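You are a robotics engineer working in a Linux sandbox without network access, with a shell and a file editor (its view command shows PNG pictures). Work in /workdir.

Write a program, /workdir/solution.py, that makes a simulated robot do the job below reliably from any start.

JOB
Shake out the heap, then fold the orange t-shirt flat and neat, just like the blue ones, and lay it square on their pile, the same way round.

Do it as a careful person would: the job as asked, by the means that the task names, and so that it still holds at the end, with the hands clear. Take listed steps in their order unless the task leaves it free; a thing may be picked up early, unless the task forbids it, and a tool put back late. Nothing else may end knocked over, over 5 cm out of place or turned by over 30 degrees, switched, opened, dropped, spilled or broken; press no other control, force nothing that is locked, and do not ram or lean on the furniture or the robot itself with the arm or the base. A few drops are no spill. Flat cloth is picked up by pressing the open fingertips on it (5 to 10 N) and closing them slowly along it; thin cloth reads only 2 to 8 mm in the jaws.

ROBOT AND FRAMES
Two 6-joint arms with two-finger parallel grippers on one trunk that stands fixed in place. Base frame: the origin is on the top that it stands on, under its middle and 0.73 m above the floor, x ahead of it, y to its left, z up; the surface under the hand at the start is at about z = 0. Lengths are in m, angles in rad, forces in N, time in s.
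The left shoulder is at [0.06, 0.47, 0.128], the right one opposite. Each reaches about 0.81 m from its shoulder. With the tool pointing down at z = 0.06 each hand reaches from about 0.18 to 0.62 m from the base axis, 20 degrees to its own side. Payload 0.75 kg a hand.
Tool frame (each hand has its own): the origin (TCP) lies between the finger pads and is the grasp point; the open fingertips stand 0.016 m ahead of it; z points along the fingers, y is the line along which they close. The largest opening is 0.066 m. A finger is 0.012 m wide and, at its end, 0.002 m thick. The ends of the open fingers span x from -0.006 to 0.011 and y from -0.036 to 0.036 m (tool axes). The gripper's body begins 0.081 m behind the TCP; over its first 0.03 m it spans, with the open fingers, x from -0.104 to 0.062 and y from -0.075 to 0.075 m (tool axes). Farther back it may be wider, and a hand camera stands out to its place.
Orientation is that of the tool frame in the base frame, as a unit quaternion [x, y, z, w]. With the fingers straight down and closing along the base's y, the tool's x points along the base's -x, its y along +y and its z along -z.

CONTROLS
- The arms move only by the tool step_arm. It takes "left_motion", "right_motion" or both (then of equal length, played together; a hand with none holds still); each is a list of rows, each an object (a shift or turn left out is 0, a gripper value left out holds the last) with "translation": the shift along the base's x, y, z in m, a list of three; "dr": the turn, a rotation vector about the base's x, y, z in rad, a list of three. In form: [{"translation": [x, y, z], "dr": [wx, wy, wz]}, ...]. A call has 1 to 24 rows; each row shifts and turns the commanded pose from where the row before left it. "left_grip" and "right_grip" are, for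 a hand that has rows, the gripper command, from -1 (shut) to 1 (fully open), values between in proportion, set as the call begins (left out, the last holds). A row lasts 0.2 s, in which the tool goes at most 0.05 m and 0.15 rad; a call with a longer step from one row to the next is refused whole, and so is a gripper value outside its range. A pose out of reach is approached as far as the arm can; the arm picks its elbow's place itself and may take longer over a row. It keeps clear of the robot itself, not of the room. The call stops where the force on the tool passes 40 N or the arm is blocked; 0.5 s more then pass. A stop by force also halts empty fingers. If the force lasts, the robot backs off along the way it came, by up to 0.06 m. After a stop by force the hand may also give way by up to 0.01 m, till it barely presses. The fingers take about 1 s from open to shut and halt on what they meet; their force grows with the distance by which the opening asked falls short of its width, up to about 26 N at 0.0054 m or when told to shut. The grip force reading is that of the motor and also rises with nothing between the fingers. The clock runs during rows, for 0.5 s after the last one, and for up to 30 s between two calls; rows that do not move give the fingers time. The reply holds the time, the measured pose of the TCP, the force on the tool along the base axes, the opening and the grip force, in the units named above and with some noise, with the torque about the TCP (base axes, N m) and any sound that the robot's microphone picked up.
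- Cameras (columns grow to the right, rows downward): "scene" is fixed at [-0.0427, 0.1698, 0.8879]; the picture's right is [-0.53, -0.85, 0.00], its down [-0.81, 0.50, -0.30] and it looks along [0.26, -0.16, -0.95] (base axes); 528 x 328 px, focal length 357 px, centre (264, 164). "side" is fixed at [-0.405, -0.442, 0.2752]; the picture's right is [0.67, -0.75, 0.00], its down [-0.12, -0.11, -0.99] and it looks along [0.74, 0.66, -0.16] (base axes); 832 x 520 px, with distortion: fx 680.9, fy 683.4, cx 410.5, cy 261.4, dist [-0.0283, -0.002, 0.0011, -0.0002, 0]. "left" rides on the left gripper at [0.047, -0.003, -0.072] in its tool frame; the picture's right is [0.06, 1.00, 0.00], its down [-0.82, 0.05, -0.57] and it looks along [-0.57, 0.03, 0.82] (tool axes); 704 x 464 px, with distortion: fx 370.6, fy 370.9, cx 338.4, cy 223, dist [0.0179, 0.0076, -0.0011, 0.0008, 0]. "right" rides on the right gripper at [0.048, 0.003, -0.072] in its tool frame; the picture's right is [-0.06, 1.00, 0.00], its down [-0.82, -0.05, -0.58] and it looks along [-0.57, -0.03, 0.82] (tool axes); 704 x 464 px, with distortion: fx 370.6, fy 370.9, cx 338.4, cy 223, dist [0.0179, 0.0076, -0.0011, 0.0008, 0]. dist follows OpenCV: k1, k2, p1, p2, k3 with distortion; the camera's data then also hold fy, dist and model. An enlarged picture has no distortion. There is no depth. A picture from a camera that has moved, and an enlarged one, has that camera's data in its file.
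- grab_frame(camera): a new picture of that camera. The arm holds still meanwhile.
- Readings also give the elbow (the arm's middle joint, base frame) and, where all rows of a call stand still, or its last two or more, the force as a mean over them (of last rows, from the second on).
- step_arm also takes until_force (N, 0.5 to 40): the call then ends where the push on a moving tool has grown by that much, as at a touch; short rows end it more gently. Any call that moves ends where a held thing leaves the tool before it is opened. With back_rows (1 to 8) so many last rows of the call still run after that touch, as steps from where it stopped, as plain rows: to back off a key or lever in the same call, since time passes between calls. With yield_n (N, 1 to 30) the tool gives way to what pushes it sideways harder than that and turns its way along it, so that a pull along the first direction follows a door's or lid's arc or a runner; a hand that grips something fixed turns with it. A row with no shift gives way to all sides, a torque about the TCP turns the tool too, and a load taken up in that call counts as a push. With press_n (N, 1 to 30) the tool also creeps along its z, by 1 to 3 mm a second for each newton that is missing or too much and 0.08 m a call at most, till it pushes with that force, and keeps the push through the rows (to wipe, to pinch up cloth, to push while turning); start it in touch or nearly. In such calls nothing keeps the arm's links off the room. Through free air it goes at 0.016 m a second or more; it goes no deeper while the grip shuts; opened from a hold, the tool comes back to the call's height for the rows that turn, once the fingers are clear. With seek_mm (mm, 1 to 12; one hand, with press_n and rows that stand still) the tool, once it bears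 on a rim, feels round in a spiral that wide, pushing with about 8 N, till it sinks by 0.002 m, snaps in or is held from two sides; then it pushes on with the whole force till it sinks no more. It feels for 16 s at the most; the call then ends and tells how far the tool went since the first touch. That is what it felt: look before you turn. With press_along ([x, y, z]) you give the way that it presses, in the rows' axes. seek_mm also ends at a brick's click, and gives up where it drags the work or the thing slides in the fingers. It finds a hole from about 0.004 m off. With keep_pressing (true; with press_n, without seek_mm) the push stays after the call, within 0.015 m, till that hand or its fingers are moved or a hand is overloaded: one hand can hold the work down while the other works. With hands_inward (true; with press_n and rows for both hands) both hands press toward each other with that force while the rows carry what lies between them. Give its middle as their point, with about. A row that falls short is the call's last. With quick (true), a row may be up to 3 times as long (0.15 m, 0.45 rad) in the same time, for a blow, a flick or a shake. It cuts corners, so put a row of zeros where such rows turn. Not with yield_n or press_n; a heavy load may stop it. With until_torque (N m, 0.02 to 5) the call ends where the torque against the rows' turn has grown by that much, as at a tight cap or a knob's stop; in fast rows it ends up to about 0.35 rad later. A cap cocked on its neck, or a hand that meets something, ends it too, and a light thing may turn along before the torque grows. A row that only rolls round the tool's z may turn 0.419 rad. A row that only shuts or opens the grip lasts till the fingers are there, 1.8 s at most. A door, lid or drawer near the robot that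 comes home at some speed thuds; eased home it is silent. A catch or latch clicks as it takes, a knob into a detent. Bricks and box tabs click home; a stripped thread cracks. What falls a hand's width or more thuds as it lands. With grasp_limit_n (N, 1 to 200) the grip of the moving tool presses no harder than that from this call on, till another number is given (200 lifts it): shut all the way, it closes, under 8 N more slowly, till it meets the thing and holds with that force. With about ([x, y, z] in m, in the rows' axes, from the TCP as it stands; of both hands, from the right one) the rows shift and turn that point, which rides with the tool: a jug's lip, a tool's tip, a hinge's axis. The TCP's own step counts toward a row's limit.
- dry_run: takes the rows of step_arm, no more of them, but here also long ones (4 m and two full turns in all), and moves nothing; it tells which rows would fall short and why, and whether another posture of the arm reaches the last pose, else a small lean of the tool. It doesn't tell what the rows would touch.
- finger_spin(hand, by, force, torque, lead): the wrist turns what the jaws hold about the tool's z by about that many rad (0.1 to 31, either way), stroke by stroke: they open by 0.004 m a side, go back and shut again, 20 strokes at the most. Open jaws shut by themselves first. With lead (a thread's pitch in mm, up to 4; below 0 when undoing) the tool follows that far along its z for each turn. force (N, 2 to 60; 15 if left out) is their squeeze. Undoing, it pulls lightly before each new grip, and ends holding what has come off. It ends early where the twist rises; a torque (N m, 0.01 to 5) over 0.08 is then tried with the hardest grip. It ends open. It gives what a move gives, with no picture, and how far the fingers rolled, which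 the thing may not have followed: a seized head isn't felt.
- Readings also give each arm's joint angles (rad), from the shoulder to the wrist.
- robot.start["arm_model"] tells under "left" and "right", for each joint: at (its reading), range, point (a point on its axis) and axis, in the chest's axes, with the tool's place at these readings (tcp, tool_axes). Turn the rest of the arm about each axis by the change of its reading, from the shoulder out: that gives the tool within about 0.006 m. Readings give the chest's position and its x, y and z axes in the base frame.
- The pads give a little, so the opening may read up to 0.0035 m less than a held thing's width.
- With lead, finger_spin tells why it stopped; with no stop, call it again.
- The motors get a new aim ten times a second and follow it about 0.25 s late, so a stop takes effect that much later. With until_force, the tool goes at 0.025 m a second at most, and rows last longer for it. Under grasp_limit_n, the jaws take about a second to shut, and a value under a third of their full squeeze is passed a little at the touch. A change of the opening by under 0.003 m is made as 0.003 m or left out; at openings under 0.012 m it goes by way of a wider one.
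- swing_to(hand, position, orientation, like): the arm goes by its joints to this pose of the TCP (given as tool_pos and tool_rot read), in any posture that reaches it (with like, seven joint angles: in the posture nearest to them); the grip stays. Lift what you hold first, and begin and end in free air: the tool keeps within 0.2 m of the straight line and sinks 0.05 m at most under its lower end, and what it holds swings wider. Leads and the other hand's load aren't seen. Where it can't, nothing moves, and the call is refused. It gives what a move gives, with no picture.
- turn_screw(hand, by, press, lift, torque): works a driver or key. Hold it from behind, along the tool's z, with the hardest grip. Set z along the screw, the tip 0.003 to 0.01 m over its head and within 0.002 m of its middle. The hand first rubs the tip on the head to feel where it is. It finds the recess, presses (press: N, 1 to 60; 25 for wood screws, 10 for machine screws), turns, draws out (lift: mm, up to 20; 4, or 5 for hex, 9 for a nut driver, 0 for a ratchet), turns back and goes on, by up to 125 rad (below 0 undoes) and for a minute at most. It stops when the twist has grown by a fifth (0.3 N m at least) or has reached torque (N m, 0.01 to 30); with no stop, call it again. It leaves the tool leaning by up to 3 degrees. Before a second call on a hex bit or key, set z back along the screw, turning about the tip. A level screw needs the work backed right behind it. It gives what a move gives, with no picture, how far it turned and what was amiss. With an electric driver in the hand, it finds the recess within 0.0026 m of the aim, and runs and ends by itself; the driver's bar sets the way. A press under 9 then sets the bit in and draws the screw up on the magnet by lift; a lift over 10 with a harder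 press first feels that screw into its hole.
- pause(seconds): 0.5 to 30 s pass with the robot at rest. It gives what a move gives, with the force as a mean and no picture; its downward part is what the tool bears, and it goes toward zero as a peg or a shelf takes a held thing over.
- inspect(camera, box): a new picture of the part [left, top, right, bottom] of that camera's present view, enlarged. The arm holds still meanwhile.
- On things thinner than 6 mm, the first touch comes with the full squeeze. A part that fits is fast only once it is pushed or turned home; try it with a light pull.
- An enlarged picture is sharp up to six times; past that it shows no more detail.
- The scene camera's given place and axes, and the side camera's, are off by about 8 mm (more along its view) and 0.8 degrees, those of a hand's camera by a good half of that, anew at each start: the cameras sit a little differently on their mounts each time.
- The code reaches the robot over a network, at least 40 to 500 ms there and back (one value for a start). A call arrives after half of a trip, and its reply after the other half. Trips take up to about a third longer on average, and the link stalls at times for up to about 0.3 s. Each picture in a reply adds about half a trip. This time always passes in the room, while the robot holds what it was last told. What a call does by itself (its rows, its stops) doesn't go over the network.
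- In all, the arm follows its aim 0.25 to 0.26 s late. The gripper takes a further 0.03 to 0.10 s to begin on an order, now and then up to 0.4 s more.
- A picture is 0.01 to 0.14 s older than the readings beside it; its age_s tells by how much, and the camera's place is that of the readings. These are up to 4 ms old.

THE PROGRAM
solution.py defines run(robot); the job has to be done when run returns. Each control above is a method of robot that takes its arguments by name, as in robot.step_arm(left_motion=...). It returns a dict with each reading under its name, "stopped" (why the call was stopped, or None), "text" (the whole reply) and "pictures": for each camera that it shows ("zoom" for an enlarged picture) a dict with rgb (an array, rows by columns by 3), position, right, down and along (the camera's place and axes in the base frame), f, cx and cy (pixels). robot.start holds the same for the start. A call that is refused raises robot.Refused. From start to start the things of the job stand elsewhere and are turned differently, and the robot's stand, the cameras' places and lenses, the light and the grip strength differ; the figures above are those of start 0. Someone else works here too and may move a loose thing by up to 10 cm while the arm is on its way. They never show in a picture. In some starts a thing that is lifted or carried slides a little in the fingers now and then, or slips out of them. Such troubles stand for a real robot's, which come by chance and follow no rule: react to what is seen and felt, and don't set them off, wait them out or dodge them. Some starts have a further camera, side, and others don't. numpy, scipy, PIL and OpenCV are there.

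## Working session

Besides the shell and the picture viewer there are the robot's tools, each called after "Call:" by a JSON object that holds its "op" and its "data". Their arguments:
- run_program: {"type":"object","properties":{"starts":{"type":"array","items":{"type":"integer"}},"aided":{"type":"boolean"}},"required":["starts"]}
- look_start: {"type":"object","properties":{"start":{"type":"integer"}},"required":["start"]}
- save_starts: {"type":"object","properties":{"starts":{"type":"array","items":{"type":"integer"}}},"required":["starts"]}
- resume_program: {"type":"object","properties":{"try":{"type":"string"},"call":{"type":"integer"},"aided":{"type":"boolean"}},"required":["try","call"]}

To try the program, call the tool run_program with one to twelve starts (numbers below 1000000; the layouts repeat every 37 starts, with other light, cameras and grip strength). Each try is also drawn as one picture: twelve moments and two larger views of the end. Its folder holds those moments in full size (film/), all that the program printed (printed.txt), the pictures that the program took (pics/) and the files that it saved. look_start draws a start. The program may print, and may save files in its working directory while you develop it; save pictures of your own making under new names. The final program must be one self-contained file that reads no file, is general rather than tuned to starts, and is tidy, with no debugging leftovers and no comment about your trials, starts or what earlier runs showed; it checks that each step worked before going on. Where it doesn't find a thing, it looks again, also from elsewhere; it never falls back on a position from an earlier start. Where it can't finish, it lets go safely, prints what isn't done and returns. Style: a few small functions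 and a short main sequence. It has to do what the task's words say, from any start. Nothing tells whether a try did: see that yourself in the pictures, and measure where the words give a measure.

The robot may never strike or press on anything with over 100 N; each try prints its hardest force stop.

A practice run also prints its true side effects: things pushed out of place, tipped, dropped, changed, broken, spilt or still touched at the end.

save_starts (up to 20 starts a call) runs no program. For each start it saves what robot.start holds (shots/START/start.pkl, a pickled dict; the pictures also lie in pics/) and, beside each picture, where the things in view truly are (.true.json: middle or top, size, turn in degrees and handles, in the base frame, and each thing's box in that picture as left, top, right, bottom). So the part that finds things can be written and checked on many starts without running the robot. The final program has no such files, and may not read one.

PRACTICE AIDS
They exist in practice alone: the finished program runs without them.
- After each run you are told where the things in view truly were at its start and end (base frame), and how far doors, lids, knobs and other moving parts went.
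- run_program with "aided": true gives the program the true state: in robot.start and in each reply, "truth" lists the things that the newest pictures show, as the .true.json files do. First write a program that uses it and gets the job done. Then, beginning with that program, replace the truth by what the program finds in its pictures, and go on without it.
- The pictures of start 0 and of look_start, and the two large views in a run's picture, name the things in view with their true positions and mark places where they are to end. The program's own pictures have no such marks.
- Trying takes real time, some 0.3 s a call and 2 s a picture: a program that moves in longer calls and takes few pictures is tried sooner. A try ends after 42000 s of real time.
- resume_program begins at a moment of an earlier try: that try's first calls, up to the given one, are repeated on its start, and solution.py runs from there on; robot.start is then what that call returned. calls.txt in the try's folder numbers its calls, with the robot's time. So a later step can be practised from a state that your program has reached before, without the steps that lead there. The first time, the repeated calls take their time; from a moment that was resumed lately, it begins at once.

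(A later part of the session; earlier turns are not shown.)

View /workdir/pics/m0.png

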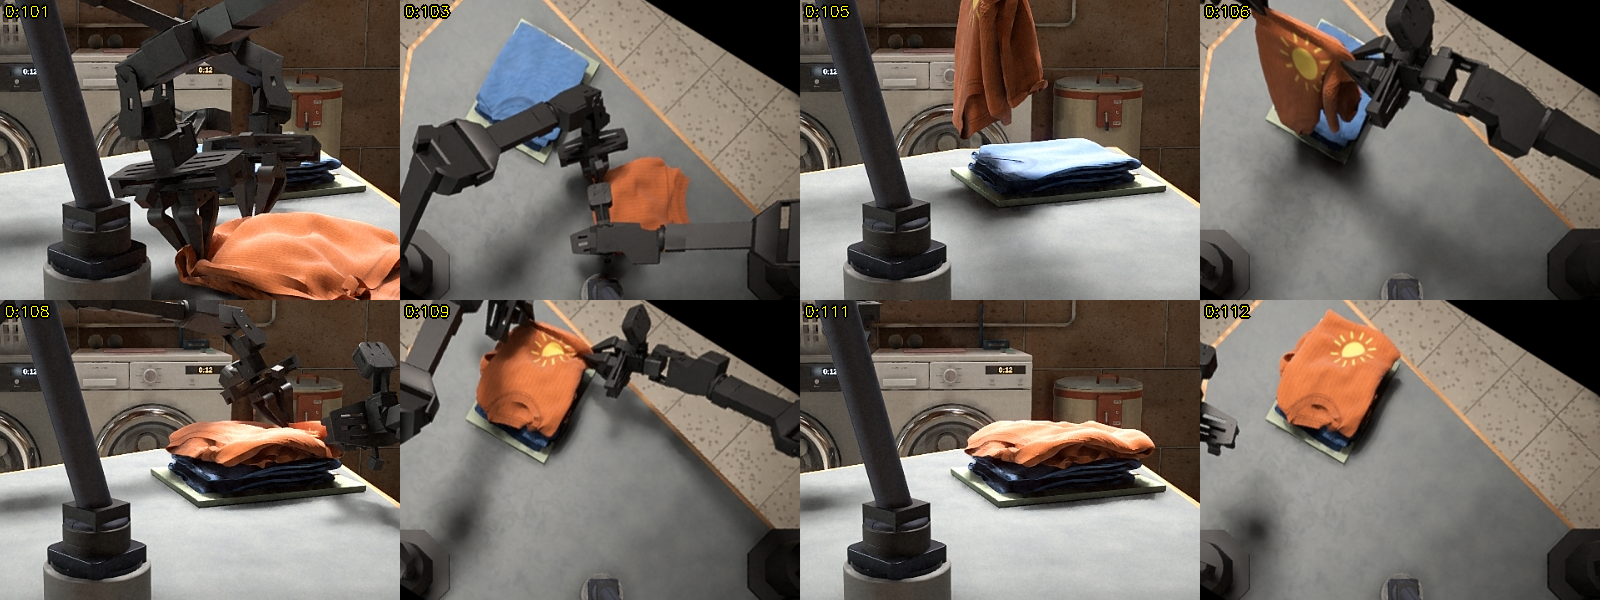

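```bash
cd /workdir && cat dev/job.py
```

```text
"""Shake out the orange t-shirt, fold it like the blue ones and lay it on their pile."""
from collections import namedtuple
from contextlib import suppress

import cv2
import numpy as np
from numpy.linalg import norm
from scipy import ndimage
from scipy.spatial.transform import Rotation

HANDS = ("left", "right")
OTHER = {"left": "right", "right": "left"}
SIDE = {"left": 1.0, "right": -1.0}
SHOULDER = {h: np.array([0.06, 0.47 * SIDE[h], 0.128]) for h in HANDS}
LIMB, WRIST_REACH, WRIST_BEND, WRIST_ROLL, HAND_LENGTH, TIP, FULL_GAP = 0.303, 0.57, 2.0, 2.8, 0.216, 0.016, 0.066

# Pictures are resampled onto this map of the table.
CELL = 0.002
GRID = np.stack(np.meshgrid(np.arange(0.9, -0.2, -CELL), np.arange(0.6, -0.5, -CELL), indexing="ij"), -1)

# The flat shirt, as (across, toward the hem) from its middle.
HALF_WIDTH, PILE_TOP, RUN_UP = 0.102, 0.053, 0.34
HALF = np.array([(0.03, -0.222), (0.058, -0.236), (0.16, -0.191), (0.268, -0.128), (0.215, -0.031),
                 (0.173, -0.041), (0.173, 0.236)])
OUTLINE = np.vstack([HALF, HALF[::-1] * (-1, 1)])
HOLDS = np.array([(0.16, 0.22), (0.246, -0.122)])  # hem corner, sleeve tip


class Setback(Exception):
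    """A step did not work out."""


def note(*a): pass


def require(condition, complaint):
    if not condition:
        raise Setback(complaint)


# ---------------------------------------------------------------- geometry

def at(xy, z):
    return np.array([xy[0], xy[1], z])


def direction(v):
    return np.arctan2(v[1], v[0])


def heading(angle):
    return np.stack([np.cos(angle), np.sin(angle)], -1)


def turned(points, angle):
    return points[..., :1] * heading(angle) + points[..., 1:] * heading(angle + np.pi / 2)


def reach(hand, xy):
    return norm(xy - SHOULDER[hand][:2], axis=-1)


def along(polygon, step):
    return np.vstack([np.linspace(p, q, 1 + int(norm(q - p) / step), endpoint=False)
                      for p, q in zip(polygon, np.roll(polygon, -1, 0))])


class Site(namedtuple("Site", "middle angle hem_hand")):
    """A shirt lying crosswise before the robot, its hem toward one hand."""

    def point(self, away, toward_hem):
        return self.middle + turned(np.array([away, toward_hem * SIDE[self.hem_hand]]), self.angle)

    def local(self, xy):
        return turned(xy - self.middle, -self.angle) * (1, SIDE[self.hem_hand])

    def distance(self):
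        return np.sum(self.middle * heading(self.angle), -1)

    def yaw(self, hand):
        return self.angle - SIDE[hand] * np.pi / 2

    def holds(self):
        return zip((self.hem_hand, OTHER[self.hem_hand]), HOLDS)


# ---------------------------------------------------------------- pictures

def cells(points):
    return np.rint((GRID[0, 0] - points) / CELL).astype(np.int32)


def sample(field, points):
    i = np.clip(cells(points), 0, np.array(field.shape) - 1)
    return field[i[..., 0], i[..., 1]]


def filled(polygon):
    return cv2.fillPoly(np.zeros(GRID.shape[:2], np.uint8), [cells(polygon)[:, ::-1].copy()], 1) > 0


def depth_in(mask):
    """Distance from the mask's edge, positive inside."""
    inside, outside = (cv2.distanceTransform(m.astype(np.uint8), cv2.DIST_L2, 5).clip(0.5, 999) for m in (mask, ~mask))
    return (inside - outside) * CELL


def grown(mask, by):
    return depth_in(mask) > -by


def largest(mask):
    labels, count = ndimage.label(ndimage.binary_opening(mask, iterations=2))
    return ndimage.binary_fill_holes(labels == 1 + np.argmax(np.bincount(labels.ravel(), minlength=2)[1:]))


def project(pic, points):
    d = points - pic["position"]
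    depth = np.maximum(d @ pic["along"], 1e-3)
    x, y = d @ pic["right"] / depth, d @ pic["down"] / depth
    k1, k2 = pic.get("dist", (0, 0))[:2]
    r = np.minimum(x * x + y * y, 4)
    k = 1 + r * (k1 + r * k2)
    return np.stack([pic["cx"] + pic["f"] * x * k, pic["cy"] + pic.get("fy", pic["f"]) * y * k], -1)


def top_view(pic, z=0.005, rows=None):
    """The picture (or its first rows) as a map of the plane at height z; black where it shows nothing."""
    uv = project(pic, np.dstack([GRID, np.full(GRID.shape[:2], z)])).astype(np.float32) - 0.5
    return cv2.remap(np.maximum(pic["rgb"][:rows], 1), uv[..., 0], uv[..., 1], cv2.INTER_LINEAR)


def channels(view):
    return cv2.GaussianBlur(view.astype(np.float32), (0, 0), 0.7).transpose(2, 0, 1)


def orange(view):
    r, g, b = channels(view)
    return (r > 0.98 * g) & (r > 1.7 * b) & (r > 35)


def shows_print(view, cloth):
    r, g, b = channels(view)
    return np.sum((g > 0.72 * r) & (g > 1.5 * b) & grown(cloth, -0.01)) * CELL ** 2 > 2e-4


def free_table(view, cloth):
    """The plain surface that the cloth lies on."""
    log = np.log(view.astype(np.float32) + 12)
    slope = np.max([ndimage.gaussian_gradient_magnitude(log[..., c], 1.5) for c in range(3)], 0)
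    plain = ((slope < 0.03) | grown(cloth, 0.022)) & view.any(2)
    labels, _ = ndimage.label(ndimage.binary_opening(plain, iterations=4))
    return grown(grown(labels == np.bincount(labels[cloth]).argmax(), 0.012), -0.006)


# ---------------------------------------------------------------- the shirt's outline
# A fit is (x, y, turn, fold normal, fold distance): the flat shirt, folded over along at most one line.

MAP_MIDDLE = GRID.mean((0, 1))
PATTERN = depth_in(filled(OUTLINE + MAP_MIDDLE))
RIM = along(OUTLINE, 0.03)


def past_fold(fit, q):
    normal = heading(fit[..., 3:4])
    return q[..., :1] * normal[..., :1] + q[..., 1:] * normal[..., 1:] - fit[..., None, 4:], normal


def placed(fit, q):
    d, normal = past_fold(fit, q)
    return turned(q - 2 * np.maximum(d, 0) * normal, fit[..., 2:3]) + fit[..., None, :2]


def fit_depth(fit, points):
    q = turned(points - fit[..., None, :2], -fit[..., 2:3])
    d, normal = past_fold(fit, q)
    layers = sample(PATTERN, q + MAP_MIDDLE), sample(PATTERN, q - 2 * d * normal + MAP_MIDDLE)
    return np.minimum(-d[..., 0], np.maximum(*layers))


def search(cost, seeds, spread, breadth=300, rounds=50):
    """Minimise cost by shrinking random steps from the best of the seeds."""
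    rng, costs = np.random.default_rng(0), cost(seeds)
    for keep, scale in zip(np.geomspace(breadth, 6, rounds).astype(int), np.geomspace(1, 0.05, rounds)):
        seeds, costs = seeds[np.argsort(costs)[:keep]], np.sort(costs)[:keep]
        trials = seeds + rng.normal(size=(max(3, breadth // keep), *seeds.shape)) * spread * scale
        trials, costs = np.vstack([seeds[None], trials]), np.vstack([costs, cost(trials)])
        seeds, costs = trials[costs.argmin(0), np.arange(len(seeds))], costs.min(0)
    return seeds[costs.argmin()], costs.min()


def misfit(*distances):
    return sum(np.log1p((d / 0.008) ** 2).mean(-1) for d in distances)


def edge_points(mask, hidden):
    edge = GRID[mask & ~ndimage.binary_erosion(mask) & ~grown(hidden & ~mask, 0.006)]
    require(len(edge) > 50, "too little of the cloth's edge is in view")
    return np.random.default_rng(0).permutation(edge)[:130]


def fit_shirt(cloth, hidden, site=None, fold=1.0):
    """The best fit to the cloth's silhouette; given a site, that of a shirt lying about there, its near side folded at fold."""
    edge, outside = edge_points(cloth, hidden), np.maximum(-depth_in(cloth | hidden), 0)

    def cost(fit):
        return misfit(fit_depth(fit, edge), sample(outside, placed(fit, RIM)))
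    if site:
        flip = np.pi * (site.hem_hand == "right")
        guess = [*site.middle, site.angle + flip, np.pi - flip, fold]
        return search(cost, np.tile(guess, (60, 1)), [0.02, 0.02, 0.08, 0.06, 0.012], 60)
    seeds = np.random.default_rng(0).uniform([-0.04, -0.04, 0, 0, 0], [0.04, 0.04, 2 * np.pi, 2 * np.pi, 0.55], (9000, 5))
    seeds[:, 4] **= 2
    seeds[:, :2] += GRID[cloth].mean(0) - placed(seeds, 0.75 * RIM).mean(1)
    return search(cost, seeds, [0.02, 0.02, 0.15, 0.2, 0.025], 600)


def site_of(fit):
    return Site(fit[:2], np.arctan(np.tan(fit[2])), "left" if np.cos(fit[2]) > 0 else "right")


# ---------------------------------------------------------------- the table

class Table:
    """What the scene camera shows of the table, with the hands out of the way."""

    def __init__(self, robot, offset):
        self.robot, self.offset = robot, offset
        view = self.view()
        heap = largest(orange(view) & (GRID[..., 0] > -0.03))
        require(heap.sum() * CELL ** 2 > 0.004, "the orange shirt is not in view")
        self.clutter = grown(orange(view) & ~grown(heap, 0.016), 0.004)
        self.seen = depth_in(view.any(2))
        self.free = free_table(view, heap)
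        self.room = np.min([depth_in(self.free | (self.seen < 0.012)), norm(GRID, axis=2) - 0.05,
                            *(reach(h, GRID) - 0.11 for h in HANDS)], 0)
        self.shaking_site = self.best_site(self.lacks_to_shake, "left")
        self.sites = {h: self.best_site(self.lacks_to_fold, h) for h in HANDS}

    def view(self):
        return top_view(self.robot.grab_frame(camera="scene")["pictures"]["scene"])

    def look(self):
        view = self.view()
        cloth = largest(orange(view) & ~self.clutter)
        require(cloth.sum() * CELL ** 2 > 0.003, "the orange shirt is not in view")
        return cloth, view

    def best_site(self, lacks, hem_hand):
        def cost(p):
            return np.sum(np.maximum(list(lacks(Site(p[..., :2], p[..., 2], hem_hand))), 0) ** 2, 0) + 1e-3 * p[..., 2] ** 2
        seeds = np.random.default_rng(0).uniform([0.1, -0.2, -0.8], [0.4, 0.2, 0.8], (2000, 3))
        p, c = search(cost, seeds, [0.01, 0.01, 0.05], 40, 20)
        note("site", hem_hand, p.round(3), round(c * 1000, 1))
        return Site(p[:2], p[2], hem_hand)

    def cramped(self, site, outline, ends):
        """By how much a shirt laid at the site lacks room or view, and the hands that lay it lack room or reach."""
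        for q in outline:
            yield from (0.3 * (0.03 - sample(field, site.point(*q))) for field in (self.room, self.seen))
        for hand, (a, b) in ends:
            end = site.point(a, b)
            yield from (4 * (0.2 - reach(hand, end)), 4 * (0.15 - norm(end, axis=-1)), 0.4 * (0.05 - end[..., 0]),
                        0.5 * (reach(hand, site.point(RUN_UP, b)) - 0.66))

    def lacks_to_shake(self, site):
        yield from self.cramped(site, along(np.array([(-0.13, -0.27), (0.19, -0.1), (0.19, 0.1), (-0.13, 0.27)]), 0.06),
                                [("left", (-0.11, 0.24)), ("right", (-0.11, -0.24))])
        yield from (9 * (0.18 - site.distance()), 0.2 * (site.distance() - 0.22))
        for hand in HANDS:
            sleeve = site.point(0.18, -0.03 * SIDE[hand])
            yield from (2 * (0.04 - sample(self.room, sleeve)), 2 * (reach(hand, sleeve) - 0.66))

    def lacks_to_fold(self, site):
        yield from self.cramped(site, RIM[RIM[:, 0] > -0.18][::2], [(h, (0.02 - a, b)) for h, (a, b) in site.holds()])
        yield from (0.02 - sample(self.room, site.point(a, b)) for a in (-0.11, 0.11) for b in np.linspace(-0.23, 0.23, 14))
        for hand, q in site.holds():
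            yield from (4 * (0.035 - sample(self.room, site.point(*q))), reach(hand, site.point(*q)) - 0.56)
        yield from (3 * (reach(site.hem_hand, site.point(0, -0.19)) - 0.69), 3 * (reach("left", site.middle) - 0.55),
                    9 * (0.2 - site.distance()))

    def hold_near(self, cloth, hand, xy, depth=0.013):
        """The spot just inside the cloth's edge that the hand can pinch nearest to xy, and how far off it is."""
        points = GRID[cloth]
        misses = norm(points - xy, axis=1) + 2 * abs(depth_in(cloth)[cloth] - depth) + ~self.can_pinch(hand, points)
        return points[misses.argmin()], misses.min()

    def can_pinch(self, hand, xy):
        return (sample(self.room, xy) > 0.005) & (abs(reach(hand, xy + self.offset[hand]) - 0.445) < 0.275) & (norm(xy, axis=-1) > 0.11)


# ---------------------------------------------------------------- the arms
# A pose is (x, y, z, yaw, tilt x, tilt y): the fingertips' place, the heading across which they close,
# and the way and angle by which the fingers lean from straight down.

def tilted(tilt):
    return Rotation.from_rotvec(tilt @ np.array([(0, -1, 0), (1, 0, 0)]))


def fingers(tilt):
    return tilted(tilt).apply([0, 0, -1])


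def moved(pose, by):
    return pose + np.pad(by, (0, 6 - len(by)))


def within_reach(arm, yaw, tilt):
    """The yaw and tilt nearest to those asked with which the fingertips get to arm from the shoulder."""
    leans, outward = np.linspace(0, 2, 201), heading(direction(arm))
    tilts = np.multiply(tilt, np.clip((0.77 - norm(arm)) / 0.05, 0, 1)) + leans[:, None] * outward
    wrists = arm - HAND_LENGTH * fingers(tilts)
    span = norm(wrists, axis=1)
    slopes = np.arccos(wrists[:, 2] / span) + np.arccos(np.minimum(span / (2 * LIMB), 1))
    bends = np.pi - tilts @ outward - slopes
    i = np.argmin(np.maximum(span - WRIST_REACH, 0) + np.maximum(bends - WRIST_BEND, 0) + 0.09 * leans)
    _, elbow_axis, forearm = Rotation.from_euler("ZY", [direction(wrists[i]), slopes[i]]).as_matrix().T
    wrist_axis = tilted(-tilts[i]).apply(np.cross(forearm, fingers(tilts[i])) + 0.1 * elbow_axis)
    unrolled = direction([wrist_axis[1], -wrist_axis[0]])
    return unrolled if yaw is None else np.clip(yaw, unrolled - WRIST_ROLL, unrolled + WRIST_ROLL), *tilts[i]


def steps_between(start, end, count):
    """The TCP's shifts and turns along the way from one pose to another."""
    poses = np.linspace(start, end, count + 1)
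    turns = tilted(poses[:, 4:]) * Rotation.from_rotvec(poses[:, 3:4] * (0, 0, 1))
    return np.diff(poses[:, :3] - TIP * fingers(poses[:, 4:]), axis=0), (turns[1:] * turns[:-1].inv()).as_rotvec()


class Arms:
    """Both arms, moved by the places of their fingertips."""

    def __init__(self, robot):
        self.robot, self.now = robot, robot.start
        self.aim = {h: self.measured(h) for h in HANDS}
        self.offset = {h: np.zeros(2) for h in HANDS}  # from the scene camera's map to each hand's own

    def measured(self, hand):
        turn, joints = Rotation.from_quat(self.now[hand + "_tool_rot"]), self.now[hand + "_joint angles"]
        ahead = turn.apply([0, 0, 1])
        tilt = np.arctan2(norm(ahead[:2]), -ahead[2]) * heading(direction(ahead))
        yaw = np.unwrap([SIDE[hand] * (joints[-1] - joints[0]), direction((tilted(-tilt) * turn).apply([-1, 0, 0]))])[1]
        return np.array([*self.now[hand + "_tool_pos"] + TIP * ahead, yaw, *tilt])

    def tip(self, hand):
        return self.measured(hand)[:3] - at(self.offset[hand], 0)

    def holds(self, hand):
        return 0.0004 < self.now[hand + "_finger_gap"] < 0.025

    def pose(self, hand, xy, z, yaw=None, tilt=(0, 0)):
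        tip = at(xy + self.offset[hand], z)
        return np.array([*tip, *within_reach(tip - SHOULDER[hand], yaw, tilt)])

    def withdrawn(self, hand, by):
        return moved(self.aim[hand], -by * fingers(self.aim[hand][4:]))

    def parked(self, hand):
        return self.pose(hand, (0.29, 0.42 * SIDE[hand]), 0.18)
< truncated lines 361-402 >
... view of the cloth near xy with the map, and so correct that hand's offset."""
        pic = self.robot.grab_frame(camera=hand)["pictures"][hand]
        above_fingers = int(project(pic, self.measured(hand)[:3])[1] - 0.11 * pic["f"])
        found = orange(top_view(pic))
        known = (found | grown(top_view(pic, rows=above_fingers).any(2), -0.003)) & (norm(GRID - xy - self.offset[hand], axis=2) < radius)
        require(found[known].sum() > 30, "the cloth is not where it was seen")
        steps = np.arange(-0.04, 0.041, CELL)
        shifts = np.stack(np.meshgrid(steps, steps), -1).reshape(-1, 2)
        wrong = (sample(cloth, GRID[known][::3] - shifts[:, None]) != found[known][::3]).mean(1)
        best = np.argmin(wrong + 30 * np.sum((shifts - self.offset[hand]) ** 2, 1))
        note("sight", hand, xy.round(3), shifts[best].round(3), round(wrong[best], 3))
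        require(wrong[best] < 0.2, "the cloth is not where it was seen")
        self.offset[hand] = shifts[best]

    def over(self, hand, spot, z, back=0.0):
        xy, yaw, *tilt = spot
        pose = self.pose(hand, xy, z, yaw if reach(hand, xy) < 0.59 else None, *tilt)
        return moved(pose, -back * fingers(pose[4:]))

    def hover(self, spots, gap, z=0.0):
        self.go({h: [self.over(h, s, z + up, 0.05) for up in (0.07, 0.025)] for h, s in spots.items()}, gap, 0.07)

    def pinch(self, spots, z=0.0):
        """Press the open fingertips on each hand's (place, yaw, tilt) and close them; True if all hold cloth."""
        press = dict(press_n=5, press_along=[0, 0, -1])
        for slack in (0.0, 0.01):
            low = {h: z + slack + np.interp(reach(h, s[0]), (0.58, 0.72), (0.01, 0.024)) for h, s in spots.items()}
            with suppress(Setback):
                self.go({h: [self.over(h, s, low[h] + up) for up in [0.03] + 5 * [0]] for h, s in spots.items()}, **press)
                break
        for _ in range(2):
            with suppress(Setback):
                self.go({h: [self.withdrawn(h, 0.0004 * i) for i in range(1, 6)] for h in spots}, 0, **press)
                break
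        return all(map(self.holds, spots))

    def take(self, spots, cloth, gap=0.036):
        self.hover(spots, gap)
        for h, (xy, *_) in spots.items():
            self.sight(h, xy, cloth)
        return self.pinch(spots)


# ---------------------------------------------------------------- spreading

def far_tip(table, cloth, hand, origin):
    """A spot just inside that end of the cloth which is farthest from origin."""
    points = GRID[cloth]
    points = points[table.can_pinch(hand, points)]
    require(len(points), "the shirt is out of reach")
    tip = points[norm(points - origin, axis=1).argmax()]
    inward = points[norm(points - tip, axis=1) < 0.05].mean(0) - tip
    return tip + 0.016 * heading(direction(inward))


def trail(arms, hand, x, length):
    """Let the shirt hang from one hand and draw it out on the table toward that hand's side."""
    y = min(length - 0.33, 0.06)
    way = (-0.08, 0.3), (y, length + 0.03), (y - 0.05, length - 0.05), (-0.2, 0.15), (0.2 - length if length < 0.5 else -0.33, 0.13)
    arms.carry({hand: [arms.pose(hand, (x + 0.04 * (y < -0.3), -y * SIDE[hand]), z) for y, z in way]}, step=0.07)


def take_far_tip(arms, table, hand, origin):
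    for _ in range(3):
        cloth, _ = table.look()
        spot = far_tip(table, cloth, hand, origin)
        note("tip", spot)
        require(norm(spot - arms.tip(OTHER[hand])[:2]) > 0.25, "the shirt hangs bunched up")
        if arms.take({hand: (spot, None)}, cloth, 0.04):
            return
        arms.let_go([hand])
    raise Setback("the end of the shirt could not be picked up")


def lean_back(xy):
    """A tilt that keeps the wrist out in front while the fingertips come close to the robot."""
    return np.clip((xy[0] - 0.1) / HAND_LENGTH, -0.45, 0), 0


def shake_and_lay(arms, ends, far_end, angle):
    """Shake the shirt and draw it onto the table against the heading angle, from far_end to the hands' ends."""
    away = heading(angle)
    drops = {h: (far_end - ends[h]) @ away for h in HANDS}

    def hanging(h, ahead, above):
        return at(ends[h] + (drops[h] + ahead) * away, drops[h] + above)

    def lead(way, step):
        arms.carry({h: [arms.pose(h, p[:2], p[2], angle - SIDE[h] * np.pi / 2, lean_back(p)) for p in way(h)] for h in HANDS}, step=step)
    run_up = max(a for a in np.arange(-0.2, 0.11, 0.01) if a == -0.2 or all(norm(hanging(h, a, 0.04) - SHOULDER[h]) < 0.75 for h in HANDS))
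    lead(lambda h: [hanging(h, run_up - 0.16, 0.06)], 0.07)
    lead(lambda h: [hanging(h, run_up - 0.09 - 0.08 * (i % 2), 0.09 - 0.05 * (i % 2)) for i in range(5)], 0.13)
    lead(lambda h: [hanging(h, run_up, 0.04), hanging(h, run_up, 0.02), at(ends[h] + 0.05 * away, 0.06), at(ends[h], 0.03)], 0.049)


def put_down(arms):
    middle = (arms.tip("left") + arms.tip("right")) / 2
    arms.go({h: [moved(arms.aim[h], at(0.05 * (middle - arms.tip(h)), -0.018))] for h in HANDS})
    arms.let_go()


def shake_out(arms, table, cloth):
    """Go hand over hand to two far ends of the shirt, shake it between them and lay it down."""
    site = table.shaking_site
    x = np.clip(site.middle[0] - 0.02, 0.17, 0.21)
    spot = GRID.reshape(-1, 2)[np.argmax(depth_in(cloth) * table.can_pinch("right", GRID))]
    heights = (0.05, 0) if cloth.sum() * CELL ** 2 < 0.04 else (0, 0)
    for z in heights:
        arms.hover({"right": (spot, None)}, 0.04, z)
        if arms.pinch({"right": (spot, None)}, z):
            break
    require(arms.holds("right"), "the heap could not be picked up")
    trail(arms, "right", x, 0.38)
    arms.let_go(["right"])
    take_far_tip(arms, table, "right", (x, -0.4))
    trail(arms, "right", x, 0.53)
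    take_far_tip(arms, table, "left", (x, -0.4))
    apart = arms.tip("right") - arms.tip("left")
    span = min(0.52, norm(apart[:2]) + 0.45 * apart[2])
    note("span", round(span, 3))
    shake_and_lay(arms, {h: site.point(-0.11, SIDE[h] * span / 2) for h in HANDS}, site.point(0.24, 0), site.angle)
    put_down(arms)


def open_side(table, cloth, fit, sides=(1, -1)):
    """Spots for both hands, first the hem corner and then the sleeve tip of the side that lies most open, or None."""
    depth, choices = depth_in(cloth), []
    for holds in (HOLDS * (s, 1) for s in sides):
        d, normal = past_fold(fit, holds)
        doubled = np.sum(abs(d[:, 0]) * (sample(PATTERN, holds - 2 * d * normal + MAP_MIDDLE) > -0.01))
        buried = sum(abs(sample(depth, placed(fit, RIM[norm(RIM - q, axis=1) < 0.06]))).mean() for q in holds)
        for hands in (HANDS, HANDS[::-1]):
            spots, misses = zip(*(table.hold_near(cloth, h, p) for h, p in zip(hands, placed(fit, holds))))
            flaw = doubled + buried + sum(misses) + 0.3 * max(0, max(map(reach, hands, spots)) - 0.55)
            note("side", hands[0], np.round([doubled, buried, flaw], 3), np.round(spots, 3).tolist())
            if flaw < 0.2 and norm(spots[0] - spots[1]) > 0.26:
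                choices.append((flaw, {h: (p, direction(q - p)) for h, p, q in zip(hands, spots, spots[::-1])}))
    return min(choices, key=lambda c: c[0])[1] if choices else None


def take_side(arms, table, site=None, fold=1.0):
    """Pinch the hem corner and sleeve of one side (given a site, the far one). Returns the hem's hand and the fit."""
    for _ in range(3):
        cloth, _ = table.look()
        if cloth.sum() * CELL ** 2 < 0.07:
            break
        fit, cost = fit_shirt(cloth, ~table.free, site, fold)
        note("fit", fit.round(3).tolist(), round(cost, 2), "area", round(cloth.sum() * CELL ** 2, 3))
        cloth = cloth | (fit_depth(fit, GRID) > 0) & (table.seen < 0.006)
        spots = open_side(table, cloth, fit, [SIDE[site.hem_hand]] if site else (1, -1))
        if cost > 1.7 or not spots:
            break
        if arms.take(spots, cloth):
            return next(iter(spots)), fit
        arms.let_go()
    return None, None


def lay_sideways(arms, table, site):
    """Lay the shirt, held by one side, at the site. Returns where it lies, and whether flat on its front."""
    holds = np.array([site.point(0.02 - a, b) for a, b in HOLDS])
    squeeze = min(1, (norm(arms.tip("left") - arms.tip("right")) + 0.005) / norm(holds[0] - holds[1]))
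    ends = {h: holds.mean(0) + squeeze * (p - holds.mean(0)) for (h, _), p in zip(site.holds(), holds)}
    for slant in (0.13, 0.25):
        shake_and_lay(arms, ends, site.point(0.265, -0.128), site.angle - slant * SIDE[site.hem_hand])
        cloth, view = table.look()
        hidden = ~table.free | (view.max(2) < 0.6 * np.median(view[table.free & ~cloth]))
        fit, cost = fit_shirt(cloth, grown(hidden, 0.006) | (site.local(GRID)[..., 0] < -0.1), site)
        short = -sample(depth_in(cloth | grown(hidden, 0.006)), placed(fit, RIM[(RIM[:, 0] > -0.08) & (RIM[:, 0] < 0.2)])).min()
        note("laid", fit.round(3).tolist(), round(cost, 2), "short", round(short, 3), "print", shows_print(view, cloth), "squeeze", squeeze)
        if shows_print(view, cloth) or cost > 1.3:
            return site_of(fit) if cost < 1.7 else None, False
        if short < 0.022:
            return site_of(fit), True
    return site_of(fit), False


def spread_face_down(arms, table):
    """Get the shirt flat on its front, its near side still in the hands."""
    site = None
    for _ in range(7):
        hem_hand, _ = take_side(arms, table, site)
        if not hem_hand:
            site = shake_out(arms, table, table.look()[0])
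            continue
        site, ready = lay_sideways(arms, table, table.sites[hem_hand])
        if ready:
            return site
        put_down(arms)
    raise Setback("the shirt would not lie flat")


# ---------------------------------------------------------------- folding

def fold_side(arms, site, sign, line):
    """Turn the held side of the shirt (the far one if sign is 1) over, at the distance line from its middle."""
    paths = {}
    for (h, (held, _)), taken_up in zip(site.holds(), (0, 0.025)):
        a, b = site.local(arms.tip(h)[:2])
        start, end = abs(a), 2 * line - held + taken_up
        note("flap", h, np.round([a, b, line, end], 3))
        paths[h] = []
        for t in np.linspace(0, np.pi, 6)[1:]:
            xy = site.point(sign * np.interp(np.cos(t), (-1, 1), (end, start)), b)
            tilt = sign * max(0.19 * t, sign * lean_back(xy)[0]) * heading(site.angle)
            paths[h].append(arms.pose(h, xy, 0.016 + 0.6 * (held - line) * np.sin(t), site.yaw(h), tilt))
    arms.carry(paths, step=0.045)
    arms.let_go()


def fold_sides(arms, table, site):
    fold_side(arms, site, -1, HALF_WIDTH)
    hem_hand, fit = take_side(arms, table, site, HALF_WIDTH)
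    require(hem_hand, "the far side of the shirt could not be picked up")
    site = site_of(fit)
    fold_side(arms, site, 1, HALF_WIDTH + 0.6 * (HALF_WIDTH - fit[4]))
    return site


def box_of(mask, site):
    """The rectangle that the mask covers, as a site turned about like the given one, and its half sizes."""
    points = GRID[mask]
    angles = site.angle + np.arange(-0.4, 0.4, 0.01)
    bounds = np.array([np.percentile(turned(points, -a), (3, 97), 0) for a in angles])
    best = np.argmin(np.ptp(bounds, axis=1).prod(1))
    return Site(turned(bounds[best].mean(0), angles[best]), angles[best], site.hem_hand), np.ptp(bounds[best], axis=0) / 1.88


def corner_grip(hand, across, turn, tilt=0.35):
    """Yaw and tilt of a hand on an edge that runs along across from the right hand; turn grows to pi as the cloth turns over."""
    return across - np.pi / 2 - SIDE[hand] * turn, -SIDE[hand] * tilt * heading(across)


def fold_in_half(arms, table, site):
    near, far = site.hem_hand, OTHER[site.hem_hand]
    cloth, _ = table.look()
    site, (width, length) = box_of(cloth, site)
    note("box", site, 2 * width, 2 * length)
    across = site.angle + np.pi * (near == "left")
    spots = {h: (table.hold_near(cloth, h, site.point(a, length), 0.009)[0], *corner_grip(h, across, 0.9, 0.2))
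             for h, a in ((near, -width), (far, width))}
    require(arms.take(spots, cloth, 0.04), "the hem could not be picked up")
    held = {h: site.local(arms.tip(h)[:2]) for h in HANDS}
    pull = np.clip(reach(near, site.point(width, -0.19) + arms.offset[near]) - 0.65, 0, 0.77 - reach(far, arms.tip(far)[:2] + arms.offset[far]))
    note("held", held, "pull", pull)
    paths = {}
    for h, (a, b) in held.items():
        paths[h] = [arms.pose(h, site.point(a, b + pull), 0.05, *corner_grip(h, across, 0.9 if h == near else -0.3, 0.2))]
        for t in np.linspace(0, np.pi, 7)[2:]:
            xy = site.point(a, pull + np.interp(np.cos(t), (-1, 1), (0.018 - length, b)))
            paths[h].append(arms.pose(h, xy, 0.025 + 0.14 * np.sin(t), *corner_grip(h, across, 0.6 + t / 2, 0.15 if h == near else 0.35)))
    arms.carry(paths)
    look(arms)
    arms.let_go()
    return site._replace(middle=site.point(0, pull))


def lay_on_pile(arms, table, site, pile):
    """Lift the shirt by its folded end, which turns its front up, and draw it onto the pile."""
    cloth, _ = table.look()
    site, (width, length) = box_of(cloth, site)
    note("box", site, 2 * width, 2 * length)
    across = site.angle + np.pi * (site.hem_hand == "right")

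    def grip(hand, angle, inward, forward):
        return angle, turned(np.array([-SIDE[hand] * inward[hand], -forward]), angle)
    spots = {h: (site.point(0, length - 0.012) + SIDE[h] * (width - 0.038) * heading(across), *grip(h, across, dict(left=0.55, right=0.1), 0.2)) for h in HANDS}
    require(arms.take(spots, cloth, 0.046), "the folded shirt could not be picked up")
    look(arms)
    middle, span = (arms.tip("left") + arms.tip("right"))[:2] / 2, norm(arms.tip("left") - arms.tip("right")) / 2

    def lead(way, **options):
        arms.carry({h: [arms.pose(h, (x, y) + SIDE[h] * span * heading(angle), z, *grip(h, angle, dict(left=0.4, right=tilt), 0))
                        for x, y, z, angle, tilt in way] for h in HANDS}, **options)
    note("span", span)
    lifted, over = [*site.point(0.05, -0.03), 0.32, across, 0.4], [*pile.point(0, -0.125), 0.34, pile.angle, 1.2]
    lead([[*middle, 0.05, across, 0.1], *np.linspace(lifted, over, 5)])
    look(arms)
    lead([[*pile.point(0, b), PILE_TOP + z, pile.angle, 1.2] for b, z in ((-0.125, 0.23), (0, 0.115), (0.105, 0.025))], step=0.035)
    look(arms)
    arms.let_go()


FARTHEST = 0.795


def look(arms): pass


def main(robot):
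    arms = Arms(robot)
    arms.go({h: [arms.pose(h, (0.3, 0.52 * SIDE[h]), 0.24)] for h in HANDS})
    table = Table(robot, arms.offset)
    for _ in range(2):
        try:
            site = fold_sides(arms, table, spread_face_down(arms, table))
            fold_in_half(arms, table, site)
            table.look()
            return
        except Setback as e:
            note("SETBACK", e)
            arms.let_go()
```

```bash
cd /workdir && cat solution.py; cat dev/spy.py; cat dev/resume.py; ls runs; ls dev
```

```text
import sys; sys.path.insert(0,'/workdir/dev')
from job import *
import job
from resume import resumed
def f(robot,arms,table):
    arms.offset.update({'left':np.array([-0.028,-0.012]),'right':np.array([-0.016,-0.014])})
    site=Site(np.array([0.199,0.014]),0.226,'left')
    job.look=lambda a:[robot.grab_frame(camera=c) for c in("side","scene")]
    lay_on_pile(arms,table,site,Site(np.array([0.492+0.018,0.158+0.013]),np.radians(62),'right'))
    job.look(arms)
run=resumed(f,'008_start0')
"""Development wrapper: logs each call to log.txt instead of printing."""
import time, json, numpy as np
class Spy:
    def __init__(s, robot, limit=1e9):
        s.limit=limit
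        s.r=robot; s.start=robot.start; s.Refused=robot.Refused; s.f=open('log.txt','w',buffering=1); s.n=0; s.t0=time.time(); s.truth=None; s.last=robot.start
        s.see(robot.start)
    def see(s,r):
        for t in r.get('truth') or []:
            if 'orange' in t['name']:
                s.truth=t; s.note('   TRUTH',json.dumps({k:t[k] for k in t if k not in('name','box')}))
    def note(s,*a): print(*a,file=s.f)
    def __getattr__(s,name):
        fn=getattr(s.r,name)
        def w(**k):
            if s.last['time_s']-s.start['time_s']>s.limit and name=='step_arm': raise TimeoutError
            r=fn(**k); s.n+=1
            d={a:(len(b) if a.endswith('motion') else (round(b,2) if isinstance(b,float) else b)) for a,b in k.items() if a!='press_along'}
            m=f"{s.n} {name} {' '.join(f'{a}={b}' for a,b in d.items())} w={time.time()-s.t0:.0f}".replace('_motion','')
            if 'left_tool_pos' in r:
                s.last=r; m+=f" t={r['time_s']}"
                for h in ('left','right'):
                    if h+'_motion' in k: m+=f" {h[0].upper()}{r[h+'_tool_pos']} F{r[h+'_ft_force']} q={r[h+'_joint angles'][6]:.1f} n={r[h+'_gripper_force']:.0f} g={r[h+'_finger_gap']}"
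                x=[l for l in r['text'].split('\n') if not l.startswith(('left_','right_','chest','time_s','stops so')) and 'joints allow' not in l]
                if x: m+=' !! '+' | '.join(x)[:260]
            s.note(m); s.see(r); return r
        return w
import glob, traceback, viz, job
from spy import Spy
def resumed(fn, run):
    def go(robot):
        robot=Spy(robot); job.note=robot.note
        try:
            view=job.Table.view; job.Table.view=lambda s: job.top_view(viz.load(f'/workdir/runs/{run}/pics/002_scene.png'))
            arms=job.Arms(robot); table=job.Table(robot,arms.offset); job.Table.view=view
            fn(robot,arms,table)
        except Exception: robot.note('EXC',traceback.format_exc()[-500:]); print('EXC')
    return go
003_start22
004_start22
005_start0
005_start12
005_start16
005_start26
005_start3
005_start5
006_start12
006_start15
006_start22
006_start3
006_start6
006_start9
007_start0
007_start12
007_start15
007_start19
007_start22
007_start24
007_start3
007_start31
007_start4
007_start5
007_start6
007_start9
008_start0
008_start12
008_start15
008_start19
008_start22
008_start24
008_start3
008_start4
008_start6
008_start9
009_start0
010_start0
011_start0
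012_start0
013_start0
014_start0
015_start0
016_start0
017_start0
018_start0
__pycache__
brief.py
core.py
ed.py
fake.py
fits.py
job.py
job_v1_foldhang.py
job_v2_openhang.py
lg
piles.json
resume.py
seq.py
shape.py
spy.py
strip.py
viz.py
```

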